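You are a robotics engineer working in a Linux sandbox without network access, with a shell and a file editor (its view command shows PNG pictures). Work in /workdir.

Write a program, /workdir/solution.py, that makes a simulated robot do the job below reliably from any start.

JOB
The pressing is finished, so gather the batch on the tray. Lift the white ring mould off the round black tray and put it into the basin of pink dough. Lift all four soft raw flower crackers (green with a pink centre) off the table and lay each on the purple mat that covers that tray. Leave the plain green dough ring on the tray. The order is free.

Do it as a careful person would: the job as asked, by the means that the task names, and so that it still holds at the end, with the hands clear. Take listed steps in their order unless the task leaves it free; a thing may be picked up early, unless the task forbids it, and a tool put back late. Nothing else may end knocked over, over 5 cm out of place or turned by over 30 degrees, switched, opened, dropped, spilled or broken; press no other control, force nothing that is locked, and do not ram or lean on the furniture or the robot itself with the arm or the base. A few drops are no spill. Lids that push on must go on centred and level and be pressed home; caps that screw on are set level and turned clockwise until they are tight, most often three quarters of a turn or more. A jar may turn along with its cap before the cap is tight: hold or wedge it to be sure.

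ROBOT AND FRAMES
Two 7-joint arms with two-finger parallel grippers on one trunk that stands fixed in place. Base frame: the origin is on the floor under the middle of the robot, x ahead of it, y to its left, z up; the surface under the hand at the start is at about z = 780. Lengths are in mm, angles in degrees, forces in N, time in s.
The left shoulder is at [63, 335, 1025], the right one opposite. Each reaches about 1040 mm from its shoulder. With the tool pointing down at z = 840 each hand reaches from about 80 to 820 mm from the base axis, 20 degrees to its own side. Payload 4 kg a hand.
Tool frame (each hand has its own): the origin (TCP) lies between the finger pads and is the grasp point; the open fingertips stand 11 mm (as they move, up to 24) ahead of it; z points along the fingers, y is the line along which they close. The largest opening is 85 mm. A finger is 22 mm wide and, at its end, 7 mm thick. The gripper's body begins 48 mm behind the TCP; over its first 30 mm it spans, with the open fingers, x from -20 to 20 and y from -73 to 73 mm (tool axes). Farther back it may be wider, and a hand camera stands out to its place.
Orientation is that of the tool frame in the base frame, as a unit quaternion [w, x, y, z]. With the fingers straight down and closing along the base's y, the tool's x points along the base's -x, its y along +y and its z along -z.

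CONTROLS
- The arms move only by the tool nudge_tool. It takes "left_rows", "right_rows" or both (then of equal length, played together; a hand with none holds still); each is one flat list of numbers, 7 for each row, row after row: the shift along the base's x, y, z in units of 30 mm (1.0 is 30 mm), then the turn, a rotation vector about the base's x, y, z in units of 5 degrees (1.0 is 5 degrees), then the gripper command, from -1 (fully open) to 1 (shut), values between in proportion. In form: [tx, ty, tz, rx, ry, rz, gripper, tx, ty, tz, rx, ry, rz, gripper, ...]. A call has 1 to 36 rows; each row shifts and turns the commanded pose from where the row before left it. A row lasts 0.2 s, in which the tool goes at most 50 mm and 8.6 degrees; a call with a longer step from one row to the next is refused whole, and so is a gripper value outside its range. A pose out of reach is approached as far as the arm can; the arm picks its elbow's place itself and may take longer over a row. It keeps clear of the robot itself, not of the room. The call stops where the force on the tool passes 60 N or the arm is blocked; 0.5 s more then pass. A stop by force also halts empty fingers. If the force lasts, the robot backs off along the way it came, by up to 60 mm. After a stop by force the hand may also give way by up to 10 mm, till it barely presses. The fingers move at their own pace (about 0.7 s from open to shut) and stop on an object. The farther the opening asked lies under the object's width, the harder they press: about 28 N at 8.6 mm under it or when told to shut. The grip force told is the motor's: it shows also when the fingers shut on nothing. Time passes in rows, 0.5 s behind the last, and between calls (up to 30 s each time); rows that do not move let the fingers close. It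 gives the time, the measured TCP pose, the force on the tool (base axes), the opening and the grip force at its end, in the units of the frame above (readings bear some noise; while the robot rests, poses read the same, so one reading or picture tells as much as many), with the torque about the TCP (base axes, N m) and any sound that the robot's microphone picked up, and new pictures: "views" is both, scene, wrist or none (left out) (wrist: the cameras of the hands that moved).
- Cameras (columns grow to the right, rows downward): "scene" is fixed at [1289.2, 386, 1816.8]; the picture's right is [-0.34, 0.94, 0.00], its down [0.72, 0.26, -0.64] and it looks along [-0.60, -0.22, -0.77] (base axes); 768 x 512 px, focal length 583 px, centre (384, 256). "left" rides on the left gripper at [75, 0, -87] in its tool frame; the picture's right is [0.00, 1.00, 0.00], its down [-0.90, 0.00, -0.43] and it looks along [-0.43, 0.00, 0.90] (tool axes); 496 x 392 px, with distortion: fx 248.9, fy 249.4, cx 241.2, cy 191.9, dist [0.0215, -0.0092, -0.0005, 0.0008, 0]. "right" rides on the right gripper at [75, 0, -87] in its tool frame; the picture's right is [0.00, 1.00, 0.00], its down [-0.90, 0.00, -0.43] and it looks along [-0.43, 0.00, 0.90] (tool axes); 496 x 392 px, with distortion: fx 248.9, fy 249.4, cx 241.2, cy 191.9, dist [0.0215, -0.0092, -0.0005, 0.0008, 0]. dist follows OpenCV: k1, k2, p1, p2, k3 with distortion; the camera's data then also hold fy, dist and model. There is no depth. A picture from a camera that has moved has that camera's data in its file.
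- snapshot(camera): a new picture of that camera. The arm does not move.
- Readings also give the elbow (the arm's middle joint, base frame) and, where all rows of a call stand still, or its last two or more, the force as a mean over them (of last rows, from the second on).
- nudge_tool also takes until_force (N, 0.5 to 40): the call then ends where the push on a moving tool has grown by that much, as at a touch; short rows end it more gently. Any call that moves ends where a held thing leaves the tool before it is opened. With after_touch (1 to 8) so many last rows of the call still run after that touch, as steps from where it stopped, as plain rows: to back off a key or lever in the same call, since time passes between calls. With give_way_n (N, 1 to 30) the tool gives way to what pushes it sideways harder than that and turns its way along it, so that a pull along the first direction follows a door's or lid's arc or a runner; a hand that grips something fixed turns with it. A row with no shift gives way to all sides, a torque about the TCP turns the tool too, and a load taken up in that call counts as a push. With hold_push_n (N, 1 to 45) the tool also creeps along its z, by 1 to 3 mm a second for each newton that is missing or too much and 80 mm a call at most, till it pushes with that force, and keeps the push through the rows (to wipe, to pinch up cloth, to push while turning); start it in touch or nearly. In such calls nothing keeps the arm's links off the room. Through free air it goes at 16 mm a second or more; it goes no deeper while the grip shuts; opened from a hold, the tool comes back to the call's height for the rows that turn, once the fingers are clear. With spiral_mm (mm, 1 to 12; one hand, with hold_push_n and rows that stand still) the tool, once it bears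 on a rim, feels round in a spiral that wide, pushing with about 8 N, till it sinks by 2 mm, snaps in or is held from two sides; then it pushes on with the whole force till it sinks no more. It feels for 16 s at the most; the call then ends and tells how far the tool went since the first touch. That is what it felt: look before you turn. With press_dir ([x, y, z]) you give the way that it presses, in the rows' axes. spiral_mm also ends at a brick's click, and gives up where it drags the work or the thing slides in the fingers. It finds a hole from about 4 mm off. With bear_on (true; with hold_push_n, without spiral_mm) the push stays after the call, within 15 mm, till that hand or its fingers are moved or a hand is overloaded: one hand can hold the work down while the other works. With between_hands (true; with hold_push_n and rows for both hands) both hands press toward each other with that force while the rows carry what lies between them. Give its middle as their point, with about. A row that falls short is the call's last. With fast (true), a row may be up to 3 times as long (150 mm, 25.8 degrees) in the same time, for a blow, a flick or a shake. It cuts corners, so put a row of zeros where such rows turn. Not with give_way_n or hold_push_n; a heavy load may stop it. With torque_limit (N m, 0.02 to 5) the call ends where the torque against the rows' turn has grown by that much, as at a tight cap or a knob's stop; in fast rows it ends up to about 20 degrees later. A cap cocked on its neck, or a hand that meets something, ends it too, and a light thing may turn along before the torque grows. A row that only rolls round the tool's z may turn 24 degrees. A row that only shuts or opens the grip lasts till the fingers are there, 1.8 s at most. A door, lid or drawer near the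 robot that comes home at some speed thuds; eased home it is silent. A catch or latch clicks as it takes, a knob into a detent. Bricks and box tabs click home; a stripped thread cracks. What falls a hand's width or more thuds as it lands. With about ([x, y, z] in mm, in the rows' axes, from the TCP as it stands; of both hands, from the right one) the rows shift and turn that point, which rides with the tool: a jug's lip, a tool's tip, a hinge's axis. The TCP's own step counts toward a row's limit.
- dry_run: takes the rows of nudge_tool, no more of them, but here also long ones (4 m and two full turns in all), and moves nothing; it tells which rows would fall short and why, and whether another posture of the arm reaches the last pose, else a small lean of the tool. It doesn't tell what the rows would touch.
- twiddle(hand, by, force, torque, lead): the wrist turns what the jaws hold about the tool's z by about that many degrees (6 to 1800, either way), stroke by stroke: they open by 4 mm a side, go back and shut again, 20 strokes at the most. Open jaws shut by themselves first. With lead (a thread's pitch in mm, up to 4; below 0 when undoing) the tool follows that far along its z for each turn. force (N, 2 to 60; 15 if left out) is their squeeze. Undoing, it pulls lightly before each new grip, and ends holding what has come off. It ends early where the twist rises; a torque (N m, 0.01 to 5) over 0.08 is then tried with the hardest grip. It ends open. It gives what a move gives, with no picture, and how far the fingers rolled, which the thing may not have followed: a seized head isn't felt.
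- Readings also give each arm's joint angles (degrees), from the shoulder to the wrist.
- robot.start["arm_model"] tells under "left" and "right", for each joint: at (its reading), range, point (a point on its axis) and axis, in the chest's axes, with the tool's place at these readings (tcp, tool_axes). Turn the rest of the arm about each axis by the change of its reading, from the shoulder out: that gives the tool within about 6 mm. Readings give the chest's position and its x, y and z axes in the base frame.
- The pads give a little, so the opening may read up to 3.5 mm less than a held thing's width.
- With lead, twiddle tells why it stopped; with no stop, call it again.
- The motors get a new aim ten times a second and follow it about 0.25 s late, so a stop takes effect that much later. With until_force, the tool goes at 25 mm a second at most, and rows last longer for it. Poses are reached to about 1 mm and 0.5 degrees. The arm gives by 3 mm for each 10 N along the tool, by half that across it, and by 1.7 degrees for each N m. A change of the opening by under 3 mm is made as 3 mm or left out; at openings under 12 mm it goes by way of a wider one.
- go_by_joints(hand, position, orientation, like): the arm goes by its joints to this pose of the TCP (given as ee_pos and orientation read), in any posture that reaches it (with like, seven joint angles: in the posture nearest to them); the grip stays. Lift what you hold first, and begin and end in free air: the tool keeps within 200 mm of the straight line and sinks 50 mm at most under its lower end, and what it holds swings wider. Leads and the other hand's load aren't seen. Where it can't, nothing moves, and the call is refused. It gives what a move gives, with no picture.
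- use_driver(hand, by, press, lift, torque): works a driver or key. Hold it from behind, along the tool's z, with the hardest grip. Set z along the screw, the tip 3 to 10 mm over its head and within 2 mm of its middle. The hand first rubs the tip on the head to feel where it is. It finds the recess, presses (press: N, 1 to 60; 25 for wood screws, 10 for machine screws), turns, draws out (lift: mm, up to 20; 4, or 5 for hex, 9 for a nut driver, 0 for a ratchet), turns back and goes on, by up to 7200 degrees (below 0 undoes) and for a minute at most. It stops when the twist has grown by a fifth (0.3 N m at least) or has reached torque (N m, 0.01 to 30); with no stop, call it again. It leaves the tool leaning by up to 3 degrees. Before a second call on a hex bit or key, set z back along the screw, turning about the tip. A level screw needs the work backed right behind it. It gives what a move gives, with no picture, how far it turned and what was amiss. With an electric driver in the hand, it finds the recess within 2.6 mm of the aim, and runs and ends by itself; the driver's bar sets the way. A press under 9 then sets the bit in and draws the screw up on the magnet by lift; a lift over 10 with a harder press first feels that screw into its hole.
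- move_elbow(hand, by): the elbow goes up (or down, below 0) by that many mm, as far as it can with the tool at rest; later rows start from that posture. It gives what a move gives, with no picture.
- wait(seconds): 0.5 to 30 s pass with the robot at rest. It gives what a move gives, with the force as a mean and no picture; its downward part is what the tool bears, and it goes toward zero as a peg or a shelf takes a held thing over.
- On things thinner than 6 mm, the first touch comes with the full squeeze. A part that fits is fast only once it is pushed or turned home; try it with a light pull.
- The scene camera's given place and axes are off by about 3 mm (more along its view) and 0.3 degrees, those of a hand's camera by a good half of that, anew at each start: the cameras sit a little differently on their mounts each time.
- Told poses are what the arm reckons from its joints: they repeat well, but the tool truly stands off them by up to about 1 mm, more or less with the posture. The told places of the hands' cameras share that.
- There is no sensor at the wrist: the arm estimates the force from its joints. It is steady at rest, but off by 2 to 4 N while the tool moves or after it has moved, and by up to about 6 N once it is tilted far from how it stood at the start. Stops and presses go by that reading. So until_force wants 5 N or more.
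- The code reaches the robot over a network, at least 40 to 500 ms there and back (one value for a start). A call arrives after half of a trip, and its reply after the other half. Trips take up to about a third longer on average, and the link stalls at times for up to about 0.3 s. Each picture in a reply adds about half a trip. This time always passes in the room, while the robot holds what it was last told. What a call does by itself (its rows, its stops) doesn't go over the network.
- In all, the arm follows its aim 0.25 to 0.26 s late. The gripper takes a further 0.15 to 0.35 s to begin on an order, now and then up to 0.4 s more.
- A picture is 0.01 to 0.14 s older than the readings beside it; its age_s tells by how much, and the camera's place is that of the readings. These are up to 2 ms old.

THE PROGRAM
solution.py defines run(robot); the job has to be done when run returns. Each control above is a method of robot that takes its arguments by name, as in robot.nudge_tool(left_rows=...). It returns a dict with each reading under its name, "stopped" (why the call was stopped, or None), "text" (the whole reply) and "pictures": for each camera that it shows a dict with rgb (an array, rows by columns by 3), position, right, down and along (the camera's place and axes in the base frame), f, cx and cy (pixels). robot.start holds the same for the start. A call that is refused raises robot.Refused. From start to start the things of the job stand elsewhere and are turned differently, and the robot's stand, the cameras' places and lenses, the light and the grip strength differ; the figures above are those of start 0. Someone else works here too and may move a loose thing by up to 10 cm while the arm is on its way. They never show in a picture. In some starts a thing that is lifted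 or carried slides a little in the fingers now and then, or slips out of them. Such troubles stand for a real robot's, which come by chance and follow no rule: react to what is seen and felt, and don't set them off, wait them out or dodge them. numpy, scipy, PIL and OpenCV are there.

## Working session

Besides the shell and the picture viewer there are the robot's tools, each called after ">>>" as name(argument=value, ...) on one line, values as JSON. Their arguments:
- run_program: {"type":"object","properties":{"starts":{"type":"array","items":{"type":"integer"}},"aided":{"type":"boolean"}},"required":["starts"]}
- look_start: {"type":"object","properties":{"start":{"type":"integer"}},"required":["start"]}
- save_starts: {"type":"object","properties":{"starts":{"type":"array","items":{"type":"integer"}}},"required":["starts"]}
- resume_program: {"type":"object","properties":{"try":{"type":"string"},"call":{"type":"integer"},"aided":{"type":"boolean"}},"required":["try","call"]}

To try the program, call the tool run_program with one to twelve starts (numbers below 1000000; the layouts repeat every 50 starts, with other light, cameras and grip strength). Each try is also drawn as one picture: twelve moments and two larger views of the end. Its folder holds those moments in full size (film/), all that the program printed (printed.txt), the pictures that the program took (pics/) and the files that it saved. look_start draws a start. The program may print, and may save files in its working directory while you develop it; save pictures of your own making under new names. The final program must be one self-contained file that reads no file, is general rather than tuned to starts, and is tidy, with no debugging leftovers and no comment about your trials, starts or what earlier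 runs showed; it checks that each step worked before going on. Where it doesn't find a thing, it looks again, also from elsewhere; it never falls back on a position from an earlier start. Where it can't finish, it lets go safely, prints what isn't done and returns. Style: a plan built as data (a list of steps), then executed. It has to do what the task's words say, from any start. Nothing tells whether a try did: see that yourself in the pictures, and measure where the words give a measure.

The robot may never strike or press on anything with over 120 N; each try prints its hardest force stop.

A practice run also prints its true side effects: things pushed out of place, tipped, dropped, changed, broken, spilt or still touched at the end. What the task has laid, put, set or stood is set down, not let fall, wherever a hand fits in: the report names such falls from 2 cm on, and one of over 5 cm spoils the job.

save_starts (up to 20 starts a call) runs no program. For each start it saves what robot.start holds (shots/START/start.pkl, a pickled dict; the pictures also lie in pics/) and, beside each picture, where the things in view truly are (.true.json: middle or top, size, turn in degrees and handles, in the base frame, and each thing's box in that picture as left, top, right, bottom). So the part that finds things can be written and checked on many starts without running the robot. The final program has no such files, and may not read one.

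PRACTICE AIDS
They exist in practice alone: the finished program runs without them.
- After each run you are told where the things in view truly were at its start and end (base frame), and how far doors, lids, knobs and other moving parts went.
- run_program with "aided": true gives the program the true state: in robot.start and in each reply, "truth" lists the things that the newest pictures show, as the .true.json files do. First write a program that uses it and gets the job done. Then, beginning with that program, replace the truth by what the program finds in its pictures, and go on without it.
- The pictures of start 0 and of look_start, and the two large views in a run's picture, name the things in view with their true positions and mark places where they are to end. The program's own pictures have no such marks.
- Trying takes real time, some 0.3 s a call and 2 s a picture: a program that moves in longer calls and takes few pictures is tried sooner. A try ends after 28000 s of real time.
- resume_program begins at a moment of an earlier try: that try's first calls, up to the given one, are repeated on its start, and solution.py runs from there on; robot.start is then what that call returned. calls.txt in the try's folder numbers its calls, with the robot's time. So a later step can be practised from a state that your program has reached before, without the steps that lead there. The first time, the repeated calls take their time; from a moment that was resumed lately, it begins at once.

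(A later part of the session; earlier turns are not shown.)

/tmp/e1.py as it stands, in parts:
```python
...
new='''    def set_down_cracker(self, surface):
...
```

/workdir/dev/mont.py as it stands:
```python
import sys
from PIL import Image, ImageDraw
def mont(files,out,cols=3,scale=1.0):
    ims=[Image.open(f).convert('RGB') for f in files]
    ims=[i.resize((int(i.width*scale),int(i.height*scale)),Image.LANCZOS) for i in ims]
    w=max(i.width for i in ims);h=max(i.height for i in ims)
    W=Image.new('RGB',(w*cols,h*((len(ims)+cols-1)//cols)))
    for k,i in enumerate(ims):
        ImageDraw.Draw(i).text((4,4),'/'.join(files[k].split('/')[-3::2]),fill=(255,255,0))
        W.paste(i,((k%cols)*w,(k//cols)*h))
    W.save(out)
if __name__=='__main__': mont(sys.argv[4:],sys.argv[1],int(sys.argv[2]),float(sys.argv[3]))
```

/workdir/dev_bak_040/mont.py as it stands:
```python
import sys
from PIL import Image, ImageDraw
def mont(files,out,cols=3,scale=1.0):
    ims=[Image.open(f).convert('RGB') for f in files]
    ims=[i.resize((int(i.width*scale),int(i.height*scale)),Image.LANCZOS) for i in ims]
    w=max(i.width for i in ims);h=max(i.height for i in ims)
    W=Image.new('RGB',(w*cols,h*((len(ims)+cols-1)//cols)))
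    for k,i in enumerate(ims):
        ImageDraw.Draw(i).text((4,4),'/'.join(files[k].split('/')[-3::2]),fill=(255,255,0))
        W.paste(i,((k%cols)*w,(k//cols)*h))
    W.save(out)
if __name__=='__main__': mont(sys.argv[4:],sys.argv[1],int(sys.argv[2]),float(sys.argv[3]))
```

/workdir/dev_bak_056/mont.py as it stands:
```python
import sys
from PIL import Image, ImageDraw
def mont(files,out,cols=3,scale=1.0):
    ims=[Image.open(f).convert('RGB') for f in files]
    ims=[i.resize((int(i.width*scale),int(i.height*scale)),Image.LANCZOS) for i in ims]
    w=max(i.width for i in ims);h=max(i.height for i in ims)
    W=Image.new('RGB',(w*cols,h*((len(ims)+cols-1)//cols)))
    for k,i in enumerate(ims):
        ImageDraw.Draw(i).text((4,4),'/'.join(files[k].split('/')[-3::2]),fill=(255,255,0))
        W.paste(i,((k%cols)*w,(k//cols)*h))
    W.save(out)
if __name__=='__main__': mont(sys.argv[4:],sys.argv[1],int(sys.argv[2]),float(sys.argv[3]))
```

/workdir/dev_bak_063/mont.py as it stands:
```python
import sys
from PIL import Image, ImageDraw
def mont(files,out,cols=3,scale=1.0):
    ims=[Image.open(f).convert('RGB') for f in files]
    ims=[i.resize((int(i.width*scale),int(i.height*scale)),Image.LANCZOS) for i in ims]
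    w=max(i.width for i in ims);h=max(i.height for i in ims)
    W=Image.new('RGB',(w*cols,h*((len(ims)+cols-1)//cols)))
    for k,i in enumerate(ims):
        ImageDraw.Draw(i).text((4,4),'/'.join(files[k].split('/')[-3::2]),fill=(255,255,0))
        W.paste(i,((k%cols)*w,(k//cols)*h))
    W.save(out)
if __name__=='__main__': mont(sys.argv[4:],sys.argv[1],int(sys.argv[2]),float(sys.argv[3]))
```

>>> run_program(starts=[30,31,32,33,34,35,36,37,38,39])

```text
start 30: the program ran to its end; ended at 226 s after 109 calls; force stops 0; side effects: none; picture: runs/066_start30/film.png
truly, at the start (base frame, mm): ring mould middle [293.0, 156.0, 843.0], turned 5.0 degrees; pink dough basin middle [734.0, 500.0, 863.0], turned -90.0 degrees; raw flower cracker middle [302.0, -285.0, 784.0]; round tray top top [399.0, 58.0, 832.0], turned -90.0 degrees; raw flower cracker middle [311.0, -399.0, 784.0]; raw flower cracker middle [435.0, -256.0, 785.0]; raw flower cracker middle [450.0, -399.0, 784.0]; net mat middle [390.0, 53.0, 835.0], its own corners [[252.0, 193.0, 836.0], [251.0, -84.0, 835.0], [512.0, -101.0, 835.0], [529.0, 192.0, 835.0]], 100% lying open; net mat middle [398.0, 58.0, 834.0], its own corners [[270.0, 207.0, 834.0], [246.0, -74.0, 834.0], [528.0, -92.0, 834.0], [533.0, 204.0, 834.0]], 100% lying open; net mat middle [403.0, 62.0, 833.0], its own corners [[261.0, 208.0, 833.0], [270.0, -94.0, 833.0], [545.0, -84.0, 833.0], [535.0, 216.0, 833.0]], 100% lying open; round footed tray middle [399.0, 58.0, 806.0], turned -90.0 degrees; green dough ring middle [387.0, 192.0, 839.0]
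truly, at the end (base frame, mm): ring mould middle [795.0, 542.0, 793.0], turned 13.0 degrees; pink dough basin middle [734.0, 500.0, 863.0], turned -90.0 degrees; raw flower cracker middle [342.0, -14.0, 841.0]; round tray top top [399.0, 58.0, 832.0], turned -90.0 degrees; raw flower cracker middle [438.0, -11.0, 840.0]; raw flower cracker middle [314.0, 101.0, 841.0]; raw flower cracker middle [478.0, 105.0, 842.0]; pink dough plunger middle [342.0, 459.0, 815.0], turned 16.0 degrees; pink dough press middle [338.0, 472.0, 813.0], turned 16.0 degrees; green dough paddle middle [316.0, 676.0, 932.0], turned 121.0 degrees; pink dough paddle middle [603.0, 487.0, 893.0], turned 30.0 degrees; packing strap offcut middle [512.0, 386.0, 780.0], its own corners [[415.0, 369.0, 780.0], [409.0, 352.0, 780.0], [614.0, 405.0, 780.0], [610.0, 419.0, 780.0]], 100% lying open; green dough ring middle [388.0, 192.0, 839.0]; pink dough middle [674.0, 484.0, 806.0]; green dough middle [436.0, 761.0, 844.0]; green dough plunger middle [498.0, 829.0, 935.0], turned 103.0 degrees

start 31: the program ran to its end; ended at 207 s after 109 calls; force stops 0; side effects: none; picture: runs/066_start31/film.png
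truly, at the start (base frame, mm): ring mould middle [341.0, -33.0, 843.0], turned -14.0 degrees; pink dough basin middle [734.0, 450.0, 863.0], turned -90.0 degrees; raw flower cracker middle [302.0, -335.0, 784.0]; round tray top top [399.0, 8.0, 832.0], turned -90.0 degrees; raw flower cracker middle [311.0, -449.0, 784.0]; raw flower cracker middle [435.0, -306.0, 785.0]; raw flower cracker middle [450.0, -449.0, 784.0]; net mat middle [390.0, 3.0, 835.0], its own corners [[250.0, 143.0, 835.0], [253.0, -134.0, 835.0], [512.0, -151.0, 835.0], [529.0, 142.0, 835.0]], 100% lying open; net mat middle [398.0, 8.0, 834.0], its own corners [[268.0, 157.0, 834.0], [246.0, -124.0, 834.0], [528.0, -142.0, 834.0], [533.0, 154.0, 834.0]], 100% lying open; net mat middle [403.0, 12.0, 833.0], its own corners [[261.0, 158.0, 833.0], [270.0, -143.0, 833.0], [545.0, -134.0, 833.0], [535.0, 166.0, 833.0]], 100% lying open; round footed tray middle [399.0, 8.0, 806.0], turned -90.0 degrees; green dough ring middle [386.0, 142.0, 839.0]
truly, at the end (base frame, mm): ring mould middle [802.0, 492.0, 793.0], turned -16.0 degrees; pink dough basin middle [734.0, 450.0, 863.0], turned -90.0 degrees; raw flower cracker middle [344.0, -65.0, 841.0]; round tray top top [399.0, 8.0, 832.0], turned -90.0 degrees; raw flower cracker middle [449.0, -56.0, 840.0]; raw flower cracker middle [311.0, 52.0, 841.0]; raw flower cracker middle [474.0, 52.0, 841.0]; green dough paddle middle [316.0, 626.0, 932.0], turned 121.0 degrees; pink dough plunger middle [342.0, 409.0, 815.0], turned 16.0 degrees; pink dough press middle [338.0, 422.0, 813.0], turned 16.0 degrees; pink dough paddle middle [603.0, 437.0, 893.0], turned 30.0 degrees; packing strap offcut middle [512.0, 336.0, 780.0], its own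 corners [[415.0, 319.0, 780.0], [409.0, 302.0, 780.0], [614.0, 355.0, 780.0], [610.0, 369.0, 780.0]], 100% lying open; green dough middle [436.0, 711.0, 844.0]; green dough plunger middle [498.0, 779.0, 935.0], turned 103.0 degrees; green dough basin middle [426.0, 757.0, 863.0], turned -90.0 degrees; pink dough middle [674.0, 434.0, 806.0]

start 32: the program ran to its end; ended at 307 s after 128 calls; force stops 0; side effects: none; picture: runs/066_start32/film.png
truly, at the start (base frame, mm): ring mould middle [317.0, 40.0, 843.0], turned -12.0 degrees; pink dough basin middle [684.0, 500.0, 863.0], turned -90.0 degrees; raw flower cracker middle [252.0, -285.0, 784.0]; round tray top top [349.0, 58.0, 832.0], turned -90.0 degrees; raw flower cracker middle [261.0, -399.0, 784.0]; raw flower cracker middle [385.0, -256.0, 785.0]; raw flower cracker middle [400.0, -399.0, 784.0]; net mat middle [340.0, 53.0, 835.0], its own corners [[200.0, 192.0, 835.0], [202.0, -85.0, 835.0], [463.0, -101.0, 835.0], [479.0, 192.0, 835.0]], 100% lying open; net mat middle [348.0, 58.0, 834.0], its own corners [[219.0, 207.0, 834.0], [196.0, -74.0, 834.0], [478.0, -92.0, 834.0], [483.0, 204.0, 834.0]], 100% lying open; net mat middle [353.0, 62.0, 833.0], its own corners [[211.0, 208.0, 833.0], [220.0, -94.0, 833.0], [495.0, -84.0, 833.0], [485.0, 216.0, 833.0]], 100% lying open; round footed tray middle [349.0, 58.0, 806.0], turned -90.0 degrees; green dough ring middle [336.0, 192.0, 839.0]
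truly, at the end (base frame, mm): ring mould middle [749.0, 547.0, 793.0], turned -12.0 degrees; pink dough basin middle [684.0, 500.0, 863.0], turned -90.0 degrees; raw flower cracker middle [398.0, -23.0, 841.0]; round tray top top [349.0, 58.0, 832.0], turned -90.0 degrees; raw flower cracker middle [285.0, -12.0, 841.0]; raw flower cracker middle [267.0, 94.0, 841.0]; raw flower cracker middle [429.0, 94.0, 841.0]; pink dough paddle middle [553.0, 487.0, 893.0], turned 30.0 degrees; pink dough plunger middle [292.0, 459.0, 815.0], turned 16.0 degrees; pink dough press middle [288.0, 472.0, 813.0], turned 16.0 degrees; green dough paddle middle [266.0, 676.0, 932.0], turned 121.0 degrees; packing strap offcut middle [462.0, 386.0, 780.0], its own corners [[365.0, 369.0, 780.0], [359.0, 352.0, 780.0], [564.0, 405.0, 780.0], [560.0, 419.0, 780.0]], 100% lying open; green dough ring middle [341.0, 191.0, 839.0]; pink dough middle [624.0, 484.0, 806.0]; green dough middle [386.0, 761.0, 844.0]; green dough plunger middle [448.0, 829.0, 935.0], turned 103.0 degrees

start 33: the program ran to its end; ended at 232 s after 109 calls; force stops 0; side effects: none; picture: runs/066_start33/film.png
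truly, at the start (base frame, mm): ring mould middle [451.0, 32.0, 844.0], turned 178.0 degrees; pink dough basin middle [784.0, 450.0, 863.0], turned -90.0 degrees; raw flower cracker middle [352.0, -335.0, 784.0]; round tray top top [449.0, 8.0, 832.0], turned -90.0 degrees; raw flower cracker middle [361.0, -449.0, 784.0]; raw flower cracker middle [485.0, -306.0, 785.0]; raw flower cracker middle [500.0, -449.0, 784.0]; green dough ring middle [436.0, 142.0, 839.0]; net mat middle [440.0, 3.0, 835.0], its own corners [[300.0, 143.0, 835.0], [302.0, -135.0, 835.0], [562.0, -151.0, 835.0], [579.0, 142.0, 835.0]], 100% lying open; net mat middle [448.0, 8.0, 834.0], its own corners [[319.0, 157.0, 834.0], [296.0, -124.0, 834.0], [578.0, -142.0, 834.0], [583.0, 154.0, 834.0]], 100% lying open; net mat middle [453.0, 12.0, 833.0], its own corners [[311.0, 158.0, 833.0], [320.0, -144.0, 833.0], [595.0, -134.0, 833.0], [585.0, 166.0, 833.0]], 100% lying open; round footed tray middle [449.0, 8.0, 806.0], turned -90.0 degrees; pink dough plunger middle [392.0, 409.0, 815.0], turned 16.0 degrees
truly, at the end (base frame, mm): ring mould middle [849.0, 493.0, 793.0], turned 176.0 degrees; pink dough basin middle [784.0, 450.0, 863.0], turned -90.0 degrees; raw flower cracker middle [527.0, 38.0, 841.0]; round tray top top [449.0, 8.0, 832.0], turned -90.0 degrees; raw flower cracker middle [497.0, -64.0, 840.0]; raw flower cracker middle [362.0, 45.0, 841.0]; raw flower cracker middle [389.0, -67.0, 841.0]; green dough paddle middle [366.0, 626.0, 932.0], turned 121.0 degrees; pink dough plunger middle [392.0, 409.0, 815.0], turned 16.0 degrees; pink dough press middle [388.0, 422.0, 813.0], turned 16.0 degrees; pink dough paddle middle [653.0, 437.0, 893.0], turned 30.0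 degrees; bamboo stick middle [499.0, 401.0, 782.0], turned -86.0 degrees; green dough middle [486.0, 711.0, 844.0]; packing strap offcut middle [562.0, 336.0, 780.0], its own corners [[465.0, 319.0, 780.0], [459.0, 302.0, 780.0], [664.0, 355.0, 780.0], [660.0, 369.0, 780.0]], 100% lying open; green dough basin middle [476.0, 757.0, 863.0], turned -90.0 degrees; green dough plunger middle [548.0, 779.0, 935.0], turned 103.0 degrees

start 34: the program ran to its end; ended at 255 s after 116 calls; force stops 0; side effects: none; picture: runs/066_start34/film.png
truly, at the start (base frame, mm): ring mould middle [433.0, -59.0, 844.0], turned 109.0 degrees; pink dough basin middle [734.0, 450.0, 863.0], turned -90.0 degrees; raw flower cracker middle [302.0, -335.0, 784.0]; round tray top top [399.0, 8.0, 832.0], turned -90.0 degrees; raw flower cracker middle [311.0, -449.0, 784.0]; raw flower cracker middle [435.0, -306.0, 785.0]; raw flower cracker middle [450.0, -449.0, 784.0]; net mat middle [398.0, 8.0, 834.0], its own corners [[268.0, 157.0, 834.0], [246.0, -124.0, 834.0], [528.0, -142.0, 834.0], [533.0, 154.0, 834.0]], 100% lying open; net mat middle [390.0, 3.0, 835.0], its own corners [[250.0, 143.0, 835.0], [252.0, -135.0, 835.0], [512.0, -151.0, 835.0], [529.0, 142.0, 835.0]], 100% lying open; net mat middle [403.0, 12.0, 833.0], its own corners [[261.0, 158.0, 833.0], [270.0, -144.0, 833.0], [545.0, -134.0, 833.0], [535.0, 166.0, 833.0]], 100% lying open; round footed tray middle [399.0, 8.0, 806.0], turned -90.0 degrees; green dough ring middle [386.0, 142.0, 839.0]
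truly, at the end (base frame, mm): ring mould middle [793.0, 494.0, 793.0], turned 113.0 degrees; pink dough basin middle [734.0, 450.0, 863.0], turned -90.0 degrees; raw flower cracker middle [350.0, -54.0, 840.0]; round tray top top [399.0, 8.0, 832.0], turned -90.0 degrees; raw flower cracker middle [436.0, -72.0, 840.0]; raw flower cracker middle [317.0, 50.0, 841.0]; raw flower cracker middle [478.0, 52.0, 841.0]; green dough paddle middle [316.0, 626.0, 932.0], turned 121.0 degrees; pink dough plunger middle [342.0, 409.0, 815.0], turned 16.0 degrees; pink dough press middle [338.0, 422.0, 813.0], turned 16.0 degrees; pink dough paddle middle [603.0, 437.0, 893.0], turned 30.0 degrees; bamboo stick middle [449.0, 401.0, 782.0], turned -86.0 degrees; packing strap offcut middle [512.0, 336.0, 780.0], its own corners [[415.0, 319.0, 780.0], [409.0, 302.0, 780.0], [614.0, 355.0, 780.0], [610.0, 369.0, 780.0]], 100% lying open; green dough middle [436.0, 711.0, 844.0]; green dough plunger middle [498.0, 779.0, 935.0], turned 103.0 degrees; green dough basin middle [426.0, 757.0, 863.0], turned -90.0 degrees

start 35: the program ran to its end; ended at 215 s after 109 calls; force stops 0; side effects: none; picture: runs/066_start35/film.png
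truly, at the start (base frame, mm): ring mould middle [420.0, -65.0, 842.0], turned 38.0 degrees; pink dough basin middle [734.0, 450.0, 863.0], turned -90.0 degrees; raw flower cracker middle [302.0, -335.0, 784.0]; round tray top top [399.0, 8.0, 832.0], turned -90.0 degrees; raw flower cracker middle [311.0, -449.0, 784.0]; raw flower cracker middle [435.0, -306.0, 785.0]; raw flower cracker middle [450.0, -449.0, 784.0]; net mat middle [398.0, 8.0, 834.0], its own corners [[268.0, 157.0, 834.0], [246.0, -124.0, 834.0], [528.0, -142.0, 834.0], [533.0, 154.0, 834.0]], 100% lying open; net mat middle [403.0, 12.0, 833.0], its own corners [[261.0, 158.0, 833.0], [270.0, -144.0, 833.0], [545.0, -134.0, 833.0], [535.0, 166.0, 833.0]], 100% lying open; net mat middle [390.0, 3.0, 835.0], its own corners [[250.0, 143.0, 835.0], [252.0, -135.0, 835.0], [511.0, -151.0, 835.0], [529.0, 141.0, 835.0]], 100% lying open; green dough ring middle [386.0, 142.0, 839.0]; round footed tray middle [399.0, 8.0, 806.0], turned -90.0 degrees
truly, at the end (base frame, mm): ring mould middle [795.0, 493.0, 793.0], turned 37.0 degrees; pink dough basin middle [734.0, 450.0, 863.0], turned -90.0 degrees; raw flower cracker middle [341.0, -59.0, 841.0]; round tray top top [399.0, 8.0, 832.0], turned -90.0 degrees; raw flower cracker middle [437.0, -61.0, 841.0]; raw flower cracker middle [314.0, 51.0, 841.0]; raw flower cracker middle [476.0, 52.0, 841.0]; green dough paddle middle [316.0, 626.0, 932.0], turned 121.0 degrees; pink dough plunger middle [342.0, 409.0, 815.0], turned 16.0 degrees; pink dough press middle [338.0, 422.0, 813.0], turned 16.0 degrees; pink dough paddle middle [603.0, 437.0, 893.0], turned 30.0 degrees; bamboo stick middle [449.0, 401.0, 782.0], turned -86.0 degrees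; packing strap offcut middle [512.0, 336.0, 780.0], its own corners [[415.0, 319.0, 780.0], [409.0, 302.0, 780.0], [614.0, 355.0, 780.0], [610.0, 369.0, 780.0]], 100% lying open; green dough middle [436.0, 711.0, 844.0]; green dough plunger middle [498.0, 779.0, 935.0], turned 103.0 degrees; green dough basin middle [426.0, 757.0, 863.0], turned -90.0 degrees

start 36: the program ran to its end; ended at 233 s after 112 calls; force stops 0; side effects: none; picture: runs/066_start36/film.png
truly, at the start (base frame, mm): ring mould middle [358.0, -44.0, 842.0], turned -78.0 degrees; pink dough basin middle [734.0, 450.0, 863.0], turned -90.0 degrees; raw flower cracker middle [302.0, -335.0, 784.0]; round tray top top [399.0, 8.0, 832.0], turned -90.0 degrees; raw flower cracker middle [311.0, -449.0, 784.0]; raw flower cracker middle [435.0, -306.0, 785.0]; raw flower cracker middle [450.0, -449.0, 784.0]; net mat middle [398.0, 8.0, 834.0], its own corners [[268.0, 157.0, 834.0], [246.0, -124.0, 834.0], [528.0, -142.0, 834.0], [533.0, 154.0, 834.0]], 100% lying open; net mat middle [403.0, 12.0, 833.0], its own corners [[261.0, 158.0, 833.0], [270.0, -144.0, 833.0], [545.0, -134.0, 833.0], [535.0, 166.0, 833.0]], 100% lying open; net mat middle [390.0, 3.0, 835.0], its own corners [[250.0, 143.0, 835.0], [251.0, -135.0, 835.0], [511.0, -151.0, 835.0], [529.0, 141.0, 835.0]], 100% lying open; round footed tray middle [399.0, 8.0, 806.0], turned -90.0 degrees; green dough ring middle [386.0, 142.0, 839.0]
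truly, at the end (base frame, mm): ring mould middle [794.0, 496.0, 793.0], turned -77.0 degrees; pink dough basin middle [734.0, 450.0, 863.0], turned -90.0 degrees; raw flower cracker middle [359.0, -77.0, 841.0]; round tray top top [399.0, 8.0, 832.0], turned -90.0 degrees; raw flower cracker middle [469.0, -45.0, 840.0]; raw flower cracker middle [313.0, 51.0, 841.0]; raw flower cracker middle [477.0, 51.0, 841.0]; green dough paddle middle [316.0, 626.0, 932.0], turned 121.0 degrees; pink dough plunger middle [342.0, 409.0, 815.0], turned 16.0 degrees; pink dough press middle [338.0, 422.0, 813.0], turned 16.0 degrees; pink dough paddle middle [603.0, 437.0, 893.0], turned 30.0 degrees; bamboo stick middle [449.0, 401.0, 782.0], turned -86.0 degrees; packing strap offcut middle [512.0, 336.0, 780.0], its own corners [[415.0, 319.0, 780.0], [409.0, 302.0, 780.0], [614.0, 355.0, 780.0], [610.0, 369.0, 780.0]], 100% lying open; green dough middle [436.0, 711.0, 844.0]; green dough plunger middle [498.0, 779.0, 935.0], turned 103.0 degrees; green dough basin middle [426.0, 757.0, 863.0], turned -90.0 degrees

start 37: the program ran to its end; ended at 207 s after 109 calls; force stops 0; side effects: none; picture: runs/066_start37/film.png
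truly, at the start (base frame, mm): ring mould middle [580.0, 31.0, 842.0], turned 151.0 degrees; pink dough basin middle [784.0, 450.0, 863.0], turned -90.0 degrees; raw flower cracker middle [352.0, -335.0, 784.0]; round tray top top [449.0, 8.0, 832.0], turned -90.0 degrees; raw flower cracker middle [361.0, -449.0, 784.0]; raw flower cracker middle [485.0, -306.0, 785.0]; raw flower cracker middle [500.0, -449.0, 784.0]; net mat middle [453.0, 12.0, 833.0], its own corners [[311.0, 158.0, 833.0], [320.0, -144.0, 833.0], [595.0, -134.0, 833.0], [585.0, 166.0, 833.0]], 100% lying open; net mat middle [448.0, 8.0, 834.0], its own corners [[318.0, 157.0, 834.0], [296.0, -124.0, 834.0], [578.0, -142.0, 834.0], [583.0, 154.0, 834.0]], 100% lying open; net mat middle [440.0, 3.0, 835.0], its own corners [[300.0, 143.0, 835.0], [301.0, -135.0, 835.0], [562.0, -151.0, 835.0], [579.0, 141.0, 835.0]], 100% lying open; round footed tray middle [449.0, 8.0, 806.0], turned -90.0 degrees; green dough ring middle [436.0, 142.0, 839.0]
truly, at the end (base frame, mm): ring mould middle [845.0, 494.0, 793.0], turned 149.0 degrees; pink dough basin middle [784.0, 450.0, 863.0], turned -90.0 degrees; raw flower cracker middle [541.0, 50.0, 841.0]; round tray top top [449.0, 8.0, 832.0], turned -90.0 degrees; raw flower cracker middle [511.0, -55.0, 840.0]; raw flower cracker middle [373.0, 54.0, 841.0]; raw flower cracker middle [403.0, -56.0, 841.0]; green dough paddle middle [366.0, 626.0, 932.0], turned 121.0 degrees; pink dough plunger middle [392.0, 409.0, 815.0], turned 16.0 degrees; pink dough press middle [388.0, 422.0, 813.0], turned 16.0 degrees; pink dough paddle middle [653.0, 437.0, 893.0], turned 30.0 degrees; bamboo stick middle [499.0, 401.0, 782.0], turned -86.0 degrees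; green dough middle [486.0, 711.0, 844.0]; packing strap offcut middle [562.0, 336.0, 780.0], its own corners [[465.0, 319.0, 780.0], [459.0, 302.0, 780.0], [664.0, 355.0, 780.0], [660.0, 369.0, 780.0]], 100% lying open; green dough basin middle [476.0, 757.0, 863.0], turned -90.0 degrees; green dough plunger middle [548.0, 779.0, 935.0], turned 103.0 degrees

start 38: the program ran to its end; ended at 271 s after 130 calls; force stops 0; side effects: none; picture: runs/066_start38/film.png
truly, at the start (base frame, mm): ring mould middle [322.0, -8.0, 842.0], turned -45.0 degrees; pink dough basin middle [684.0, 500.0, 863.0], turned -90.0 degrees; raw flower cracker middle [252.0, -285.0, 784.0]; round tray top top [349.0, 58.0, 832.0], turned -90.0 degrees; raw flower cracker middle [261.0, -399.0, 784.0]; raw flower cracker middle [385.0, -256.0, 785.0]; raw flower cracker middle [400.0, -399.0, 784.0]; net mat middle [348.0, 58.0, 834.0], its own corners [[218.0, 207.0, 834.0], [196.0, -74.0, 834.0], [478.0, -92.0, 834.0], [483.0, 204.0, 834.0]], 100% lying open; net mat middle [353.0, 62.0, 833.0], its own corners [[211.0, 208.0, 833.0], [220.0, -94.0, 833.0], [495.0, -84.0, 833.0], [485.0, 216.0, 833.0]], 100% lying open; net mat middle [340.0, 53.0, 835.0], its own corners [[200.0, 193.0, 835.0], [201.0, -85.0, 835.0], [462.0, -101.0, 835.0], [479.0, 192.0, 835.0]], 100% lying open; round footed tray middle [349.0, 58.0, 806.0], turned -90.0 degrees; green dough ring middle [336.0, 192.0, 839.0]
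truly, at the end (base frame, mm): ring mould middle [748.0, 545.0, 793.0], turned -45.0 degrees; pink dough basin middle [684.0, 500.0, 863.0], turned -90.0 degrees; raw flower cracker middle [421.0, -16.0, 841.0]; round tray top top [349.0, 58.0, 832.0], turned -90.0 degrees; raw flower cracker middle [302.0, -8.0, 840.0]; raw flower cracker middle [275.0, 98.0, 841.0]; raw flower cracker middle [437.0, 100.0, 841.0]; pink dough paddle middle [553.0, 487.0, 893.0], turned 30.0 degrees; pink dough plunger middle [292.0, 459.0, 815.0], turned 16.0 degrees; pink dough press middle [288.0, 472.0, 813.0], turned 16.0 degrees; green dough paddle middle [266.0, 676.0, 932.0], turned 121.0 degrees; packing strap offcut middle [462.0, 386.0, 780.0], its own corners [[365.0, 369.0, 780.0], [359.0, 352.0, 780.0], [564.0, 405.0, 780.0], [560.0, 419.0, 780.0]], 100% lying open; pink dough middle [624.0, 484.0, 806.0]; green dough ring middle [341.0, 191.0, 839.0]; green dough middle [386.0, 761.0, 844.0]; green dough plunger middle [448.0, 829.0, 935.0], turned 103.0 degrees

start 39: the program ran to its end; ended at 266 s after 133 calls; force stops 0; side effects: none; picture: runs/066_start39/film.png
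truly, at the start (base frame, mm): ring mould middle [558.0, -47.0, 844.0], turned 54.0 degrees; pink dough basin middle [784.0, 450.0, 863.0], turned -90.0 degrees; raw flower cracker middle [352.0, -335.0, 784.0]; round tray top top [449.0, 8.0, 832.0], turned -90.0 degrees; raw flower cracker middle [361.0, -449.0, 784.0]; raw flower cracker middle [485.0, -306.0, 785.0]; raw flower cracker middle [500.0, -449.0, 784.0]; net mat middle [440.0, 3.0, 835.0], its own corners [[300.0, 143.0, 835.0], [302.0, -135.0, 835.0], [562.0, -150.0, 835.0], [579.0, 141.0, 835.0]], 100% lying open; net mat middle [448.0, 8.0, 834.0], its own corners [[318.0, 157.0, 834.0], [296.0, -124.0, 834.0], [578.0, -142.0, 834.0], [583.0, 154.0, 834.0]], 100% lying open; net mat middle [453.0, 12.0, 833.0], its own corners [[311.0, 158.0, 833.0], [320.0, -144.0, 833.0], [595.0, -134.0, 833.0], [585.0, 166.0, 833.0]], 100% lying open; green dough ring middle [436.0, 142.0, 839.0]; round footed tray middle [449.0, 8.0, 806.0], turned -90.0 degrees
truly, at the end (base frame, mm): ring mould middle [844.0, 493.0, 793.0], turned 55.0 degrees; pink dough basin middle [784.0, 450.0, 863.0], turned -90.0 degrees; raw flower cracker middle [533.0, 47.0, 841.0]; round tray top top [449.0, 8.0, 832.0], turned -90.0 degrees; raw flower cracker middle [491.0, -68.0, 840.0]; raw flower cracker middle [367.0, 50.0, 841.0]; raw flower cracker middle [394.0, -59.0, 841.0]; green dough paddle middle [366.0, 626.0, 932.0], turned 121.0 degrees; pink dough plunger middle [392.0, 409.0, 815.0], turned 16.0 degrees; pink dough press middle [388.0, 422.0, 813.0], turned 16.0 degrees; pink dough paddle middle [653.0, 437.0, 893.0], turned 30.0 degrees; green dough middle [486.0, 711.0, 844.0]; packing strap offcut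 middle [562.0, 336.0, 780.0], its own corners [[465.0, 319.0, 780.0], [459.0, 302.0, 780.0], [664.0, 355.0, 780.0], [660.0, 369.0, 780.0]], 100% lying open; green dough basin middle [476.0, 757.0, 863.0], turned -90.0 degrees; green dough plunger middle [548.0, 779.0, 935.0], turned 103.0 degrees; green dough ring middle [445.0, 136.0, 839.0]
```

```bash
cd /workdir && python3 - <<'P'
from PIL import Image, ImageDraw
import glob
ims=[]
for s in range(30,40):
    last=sorted(glob.glob(f'runs/066_start{s}/film/*'))[-1]
    im=Image.open(last).convert('RGB'); w,h=im.size
    im=im.crop((int(.15*w),int(.15*h),w,int(.95*h))).resize((520,326))
    ImageDraw.Draw(im).text((4,4),f'{s} {last.split("/")[-1]}',fill='yellow'); ims.append(im)
M=Image.new('RGB',(520*4,326*3))
for i,im in enumerate(ims): M.paste(im,(520*(i%4),326*(i//4)))
M.save('v/end66.png')
P
python3 dev/mont.py v/a.png 3 0.8 runs/065_start21/pics/{011,020,030}_*.png runs/065_start23/pics/{012,021,030}_*.png; cat runs/066_*/printed.txt; cmp solution.py dev/solution_065.py && echo same; cmp solution.py runs/066_start30/solution.py && echo same2
```

```text
same
same2
```

View /workdir/v/end66.png

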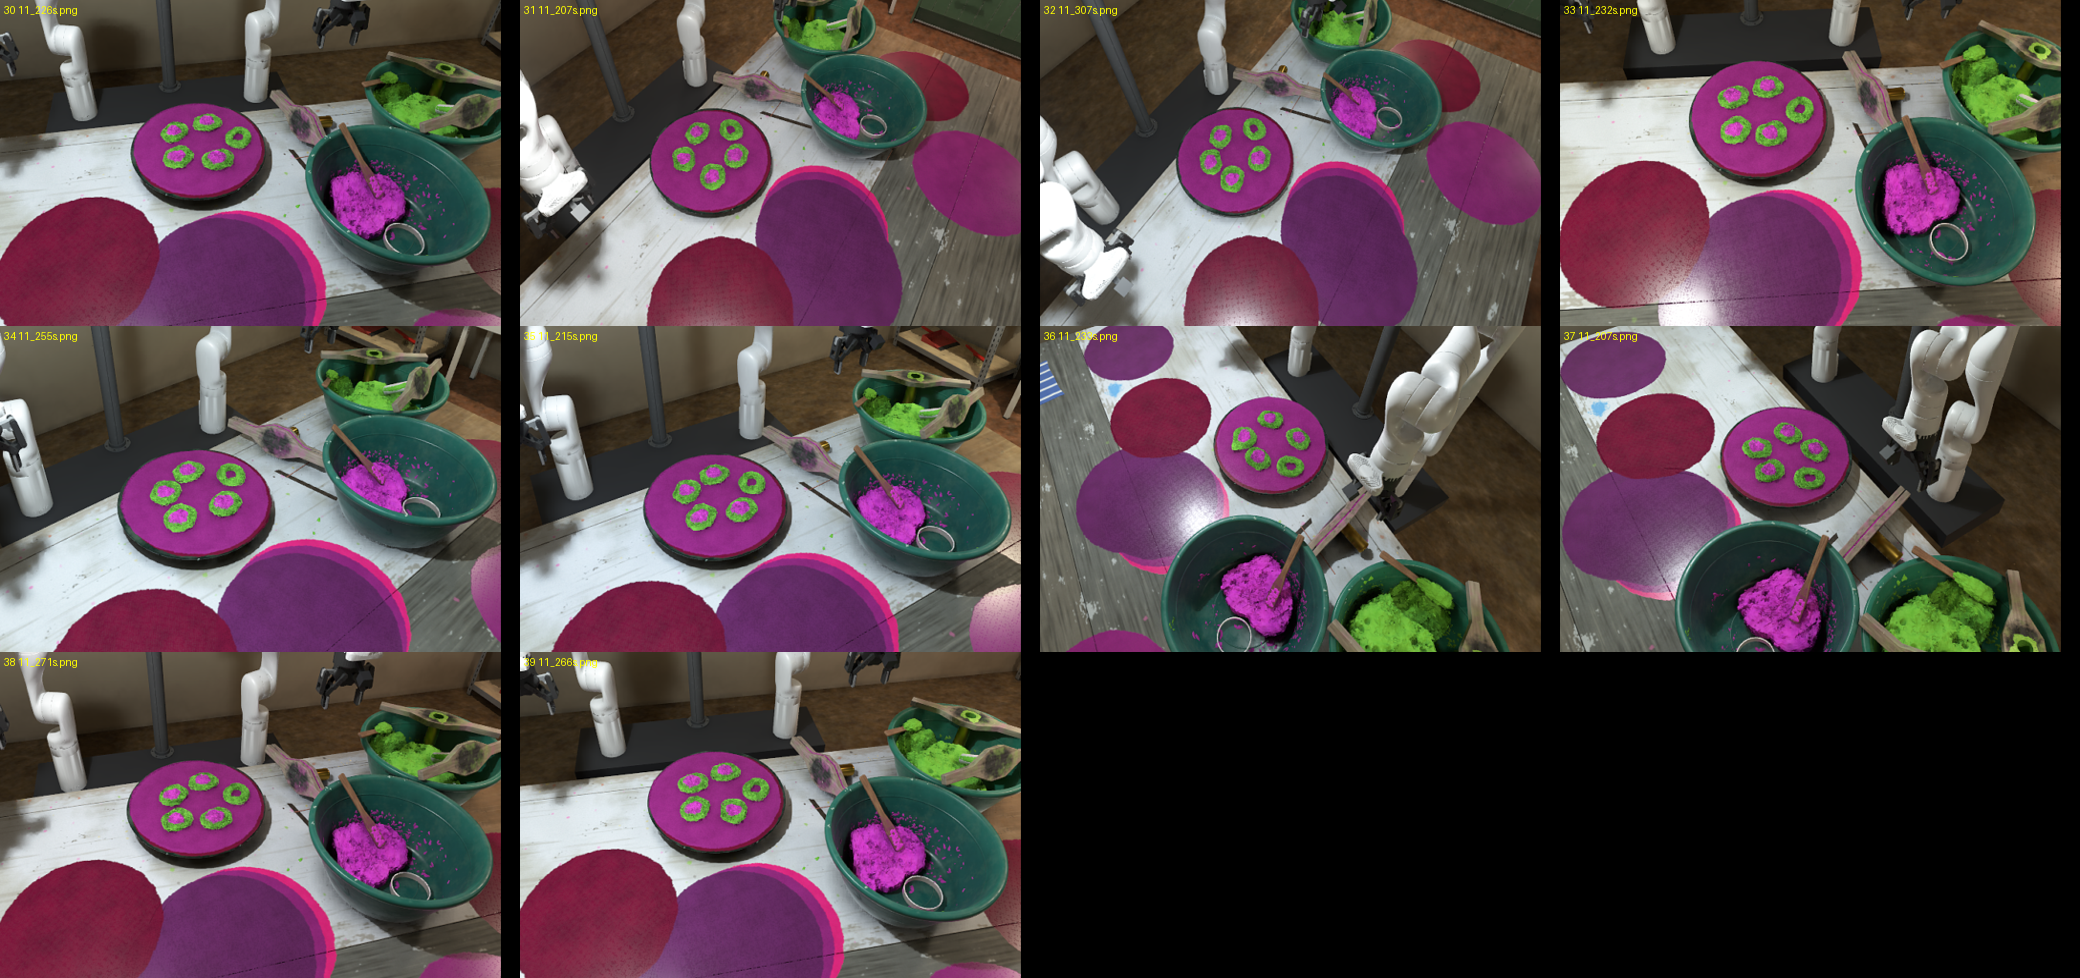

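View /workdir/v/a.png

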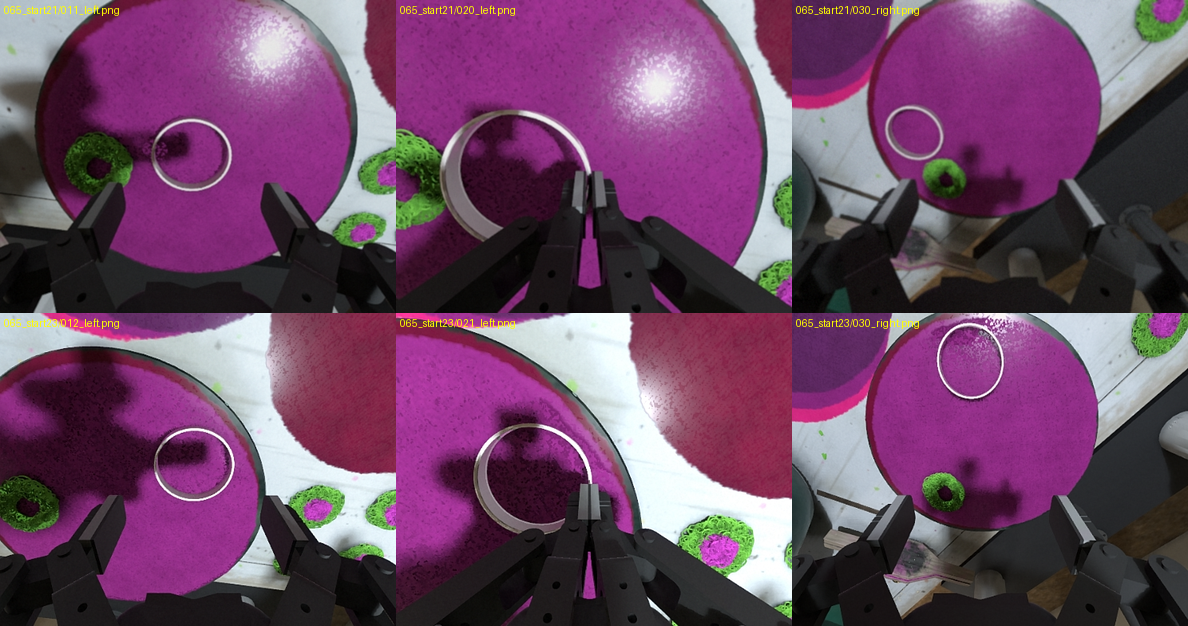

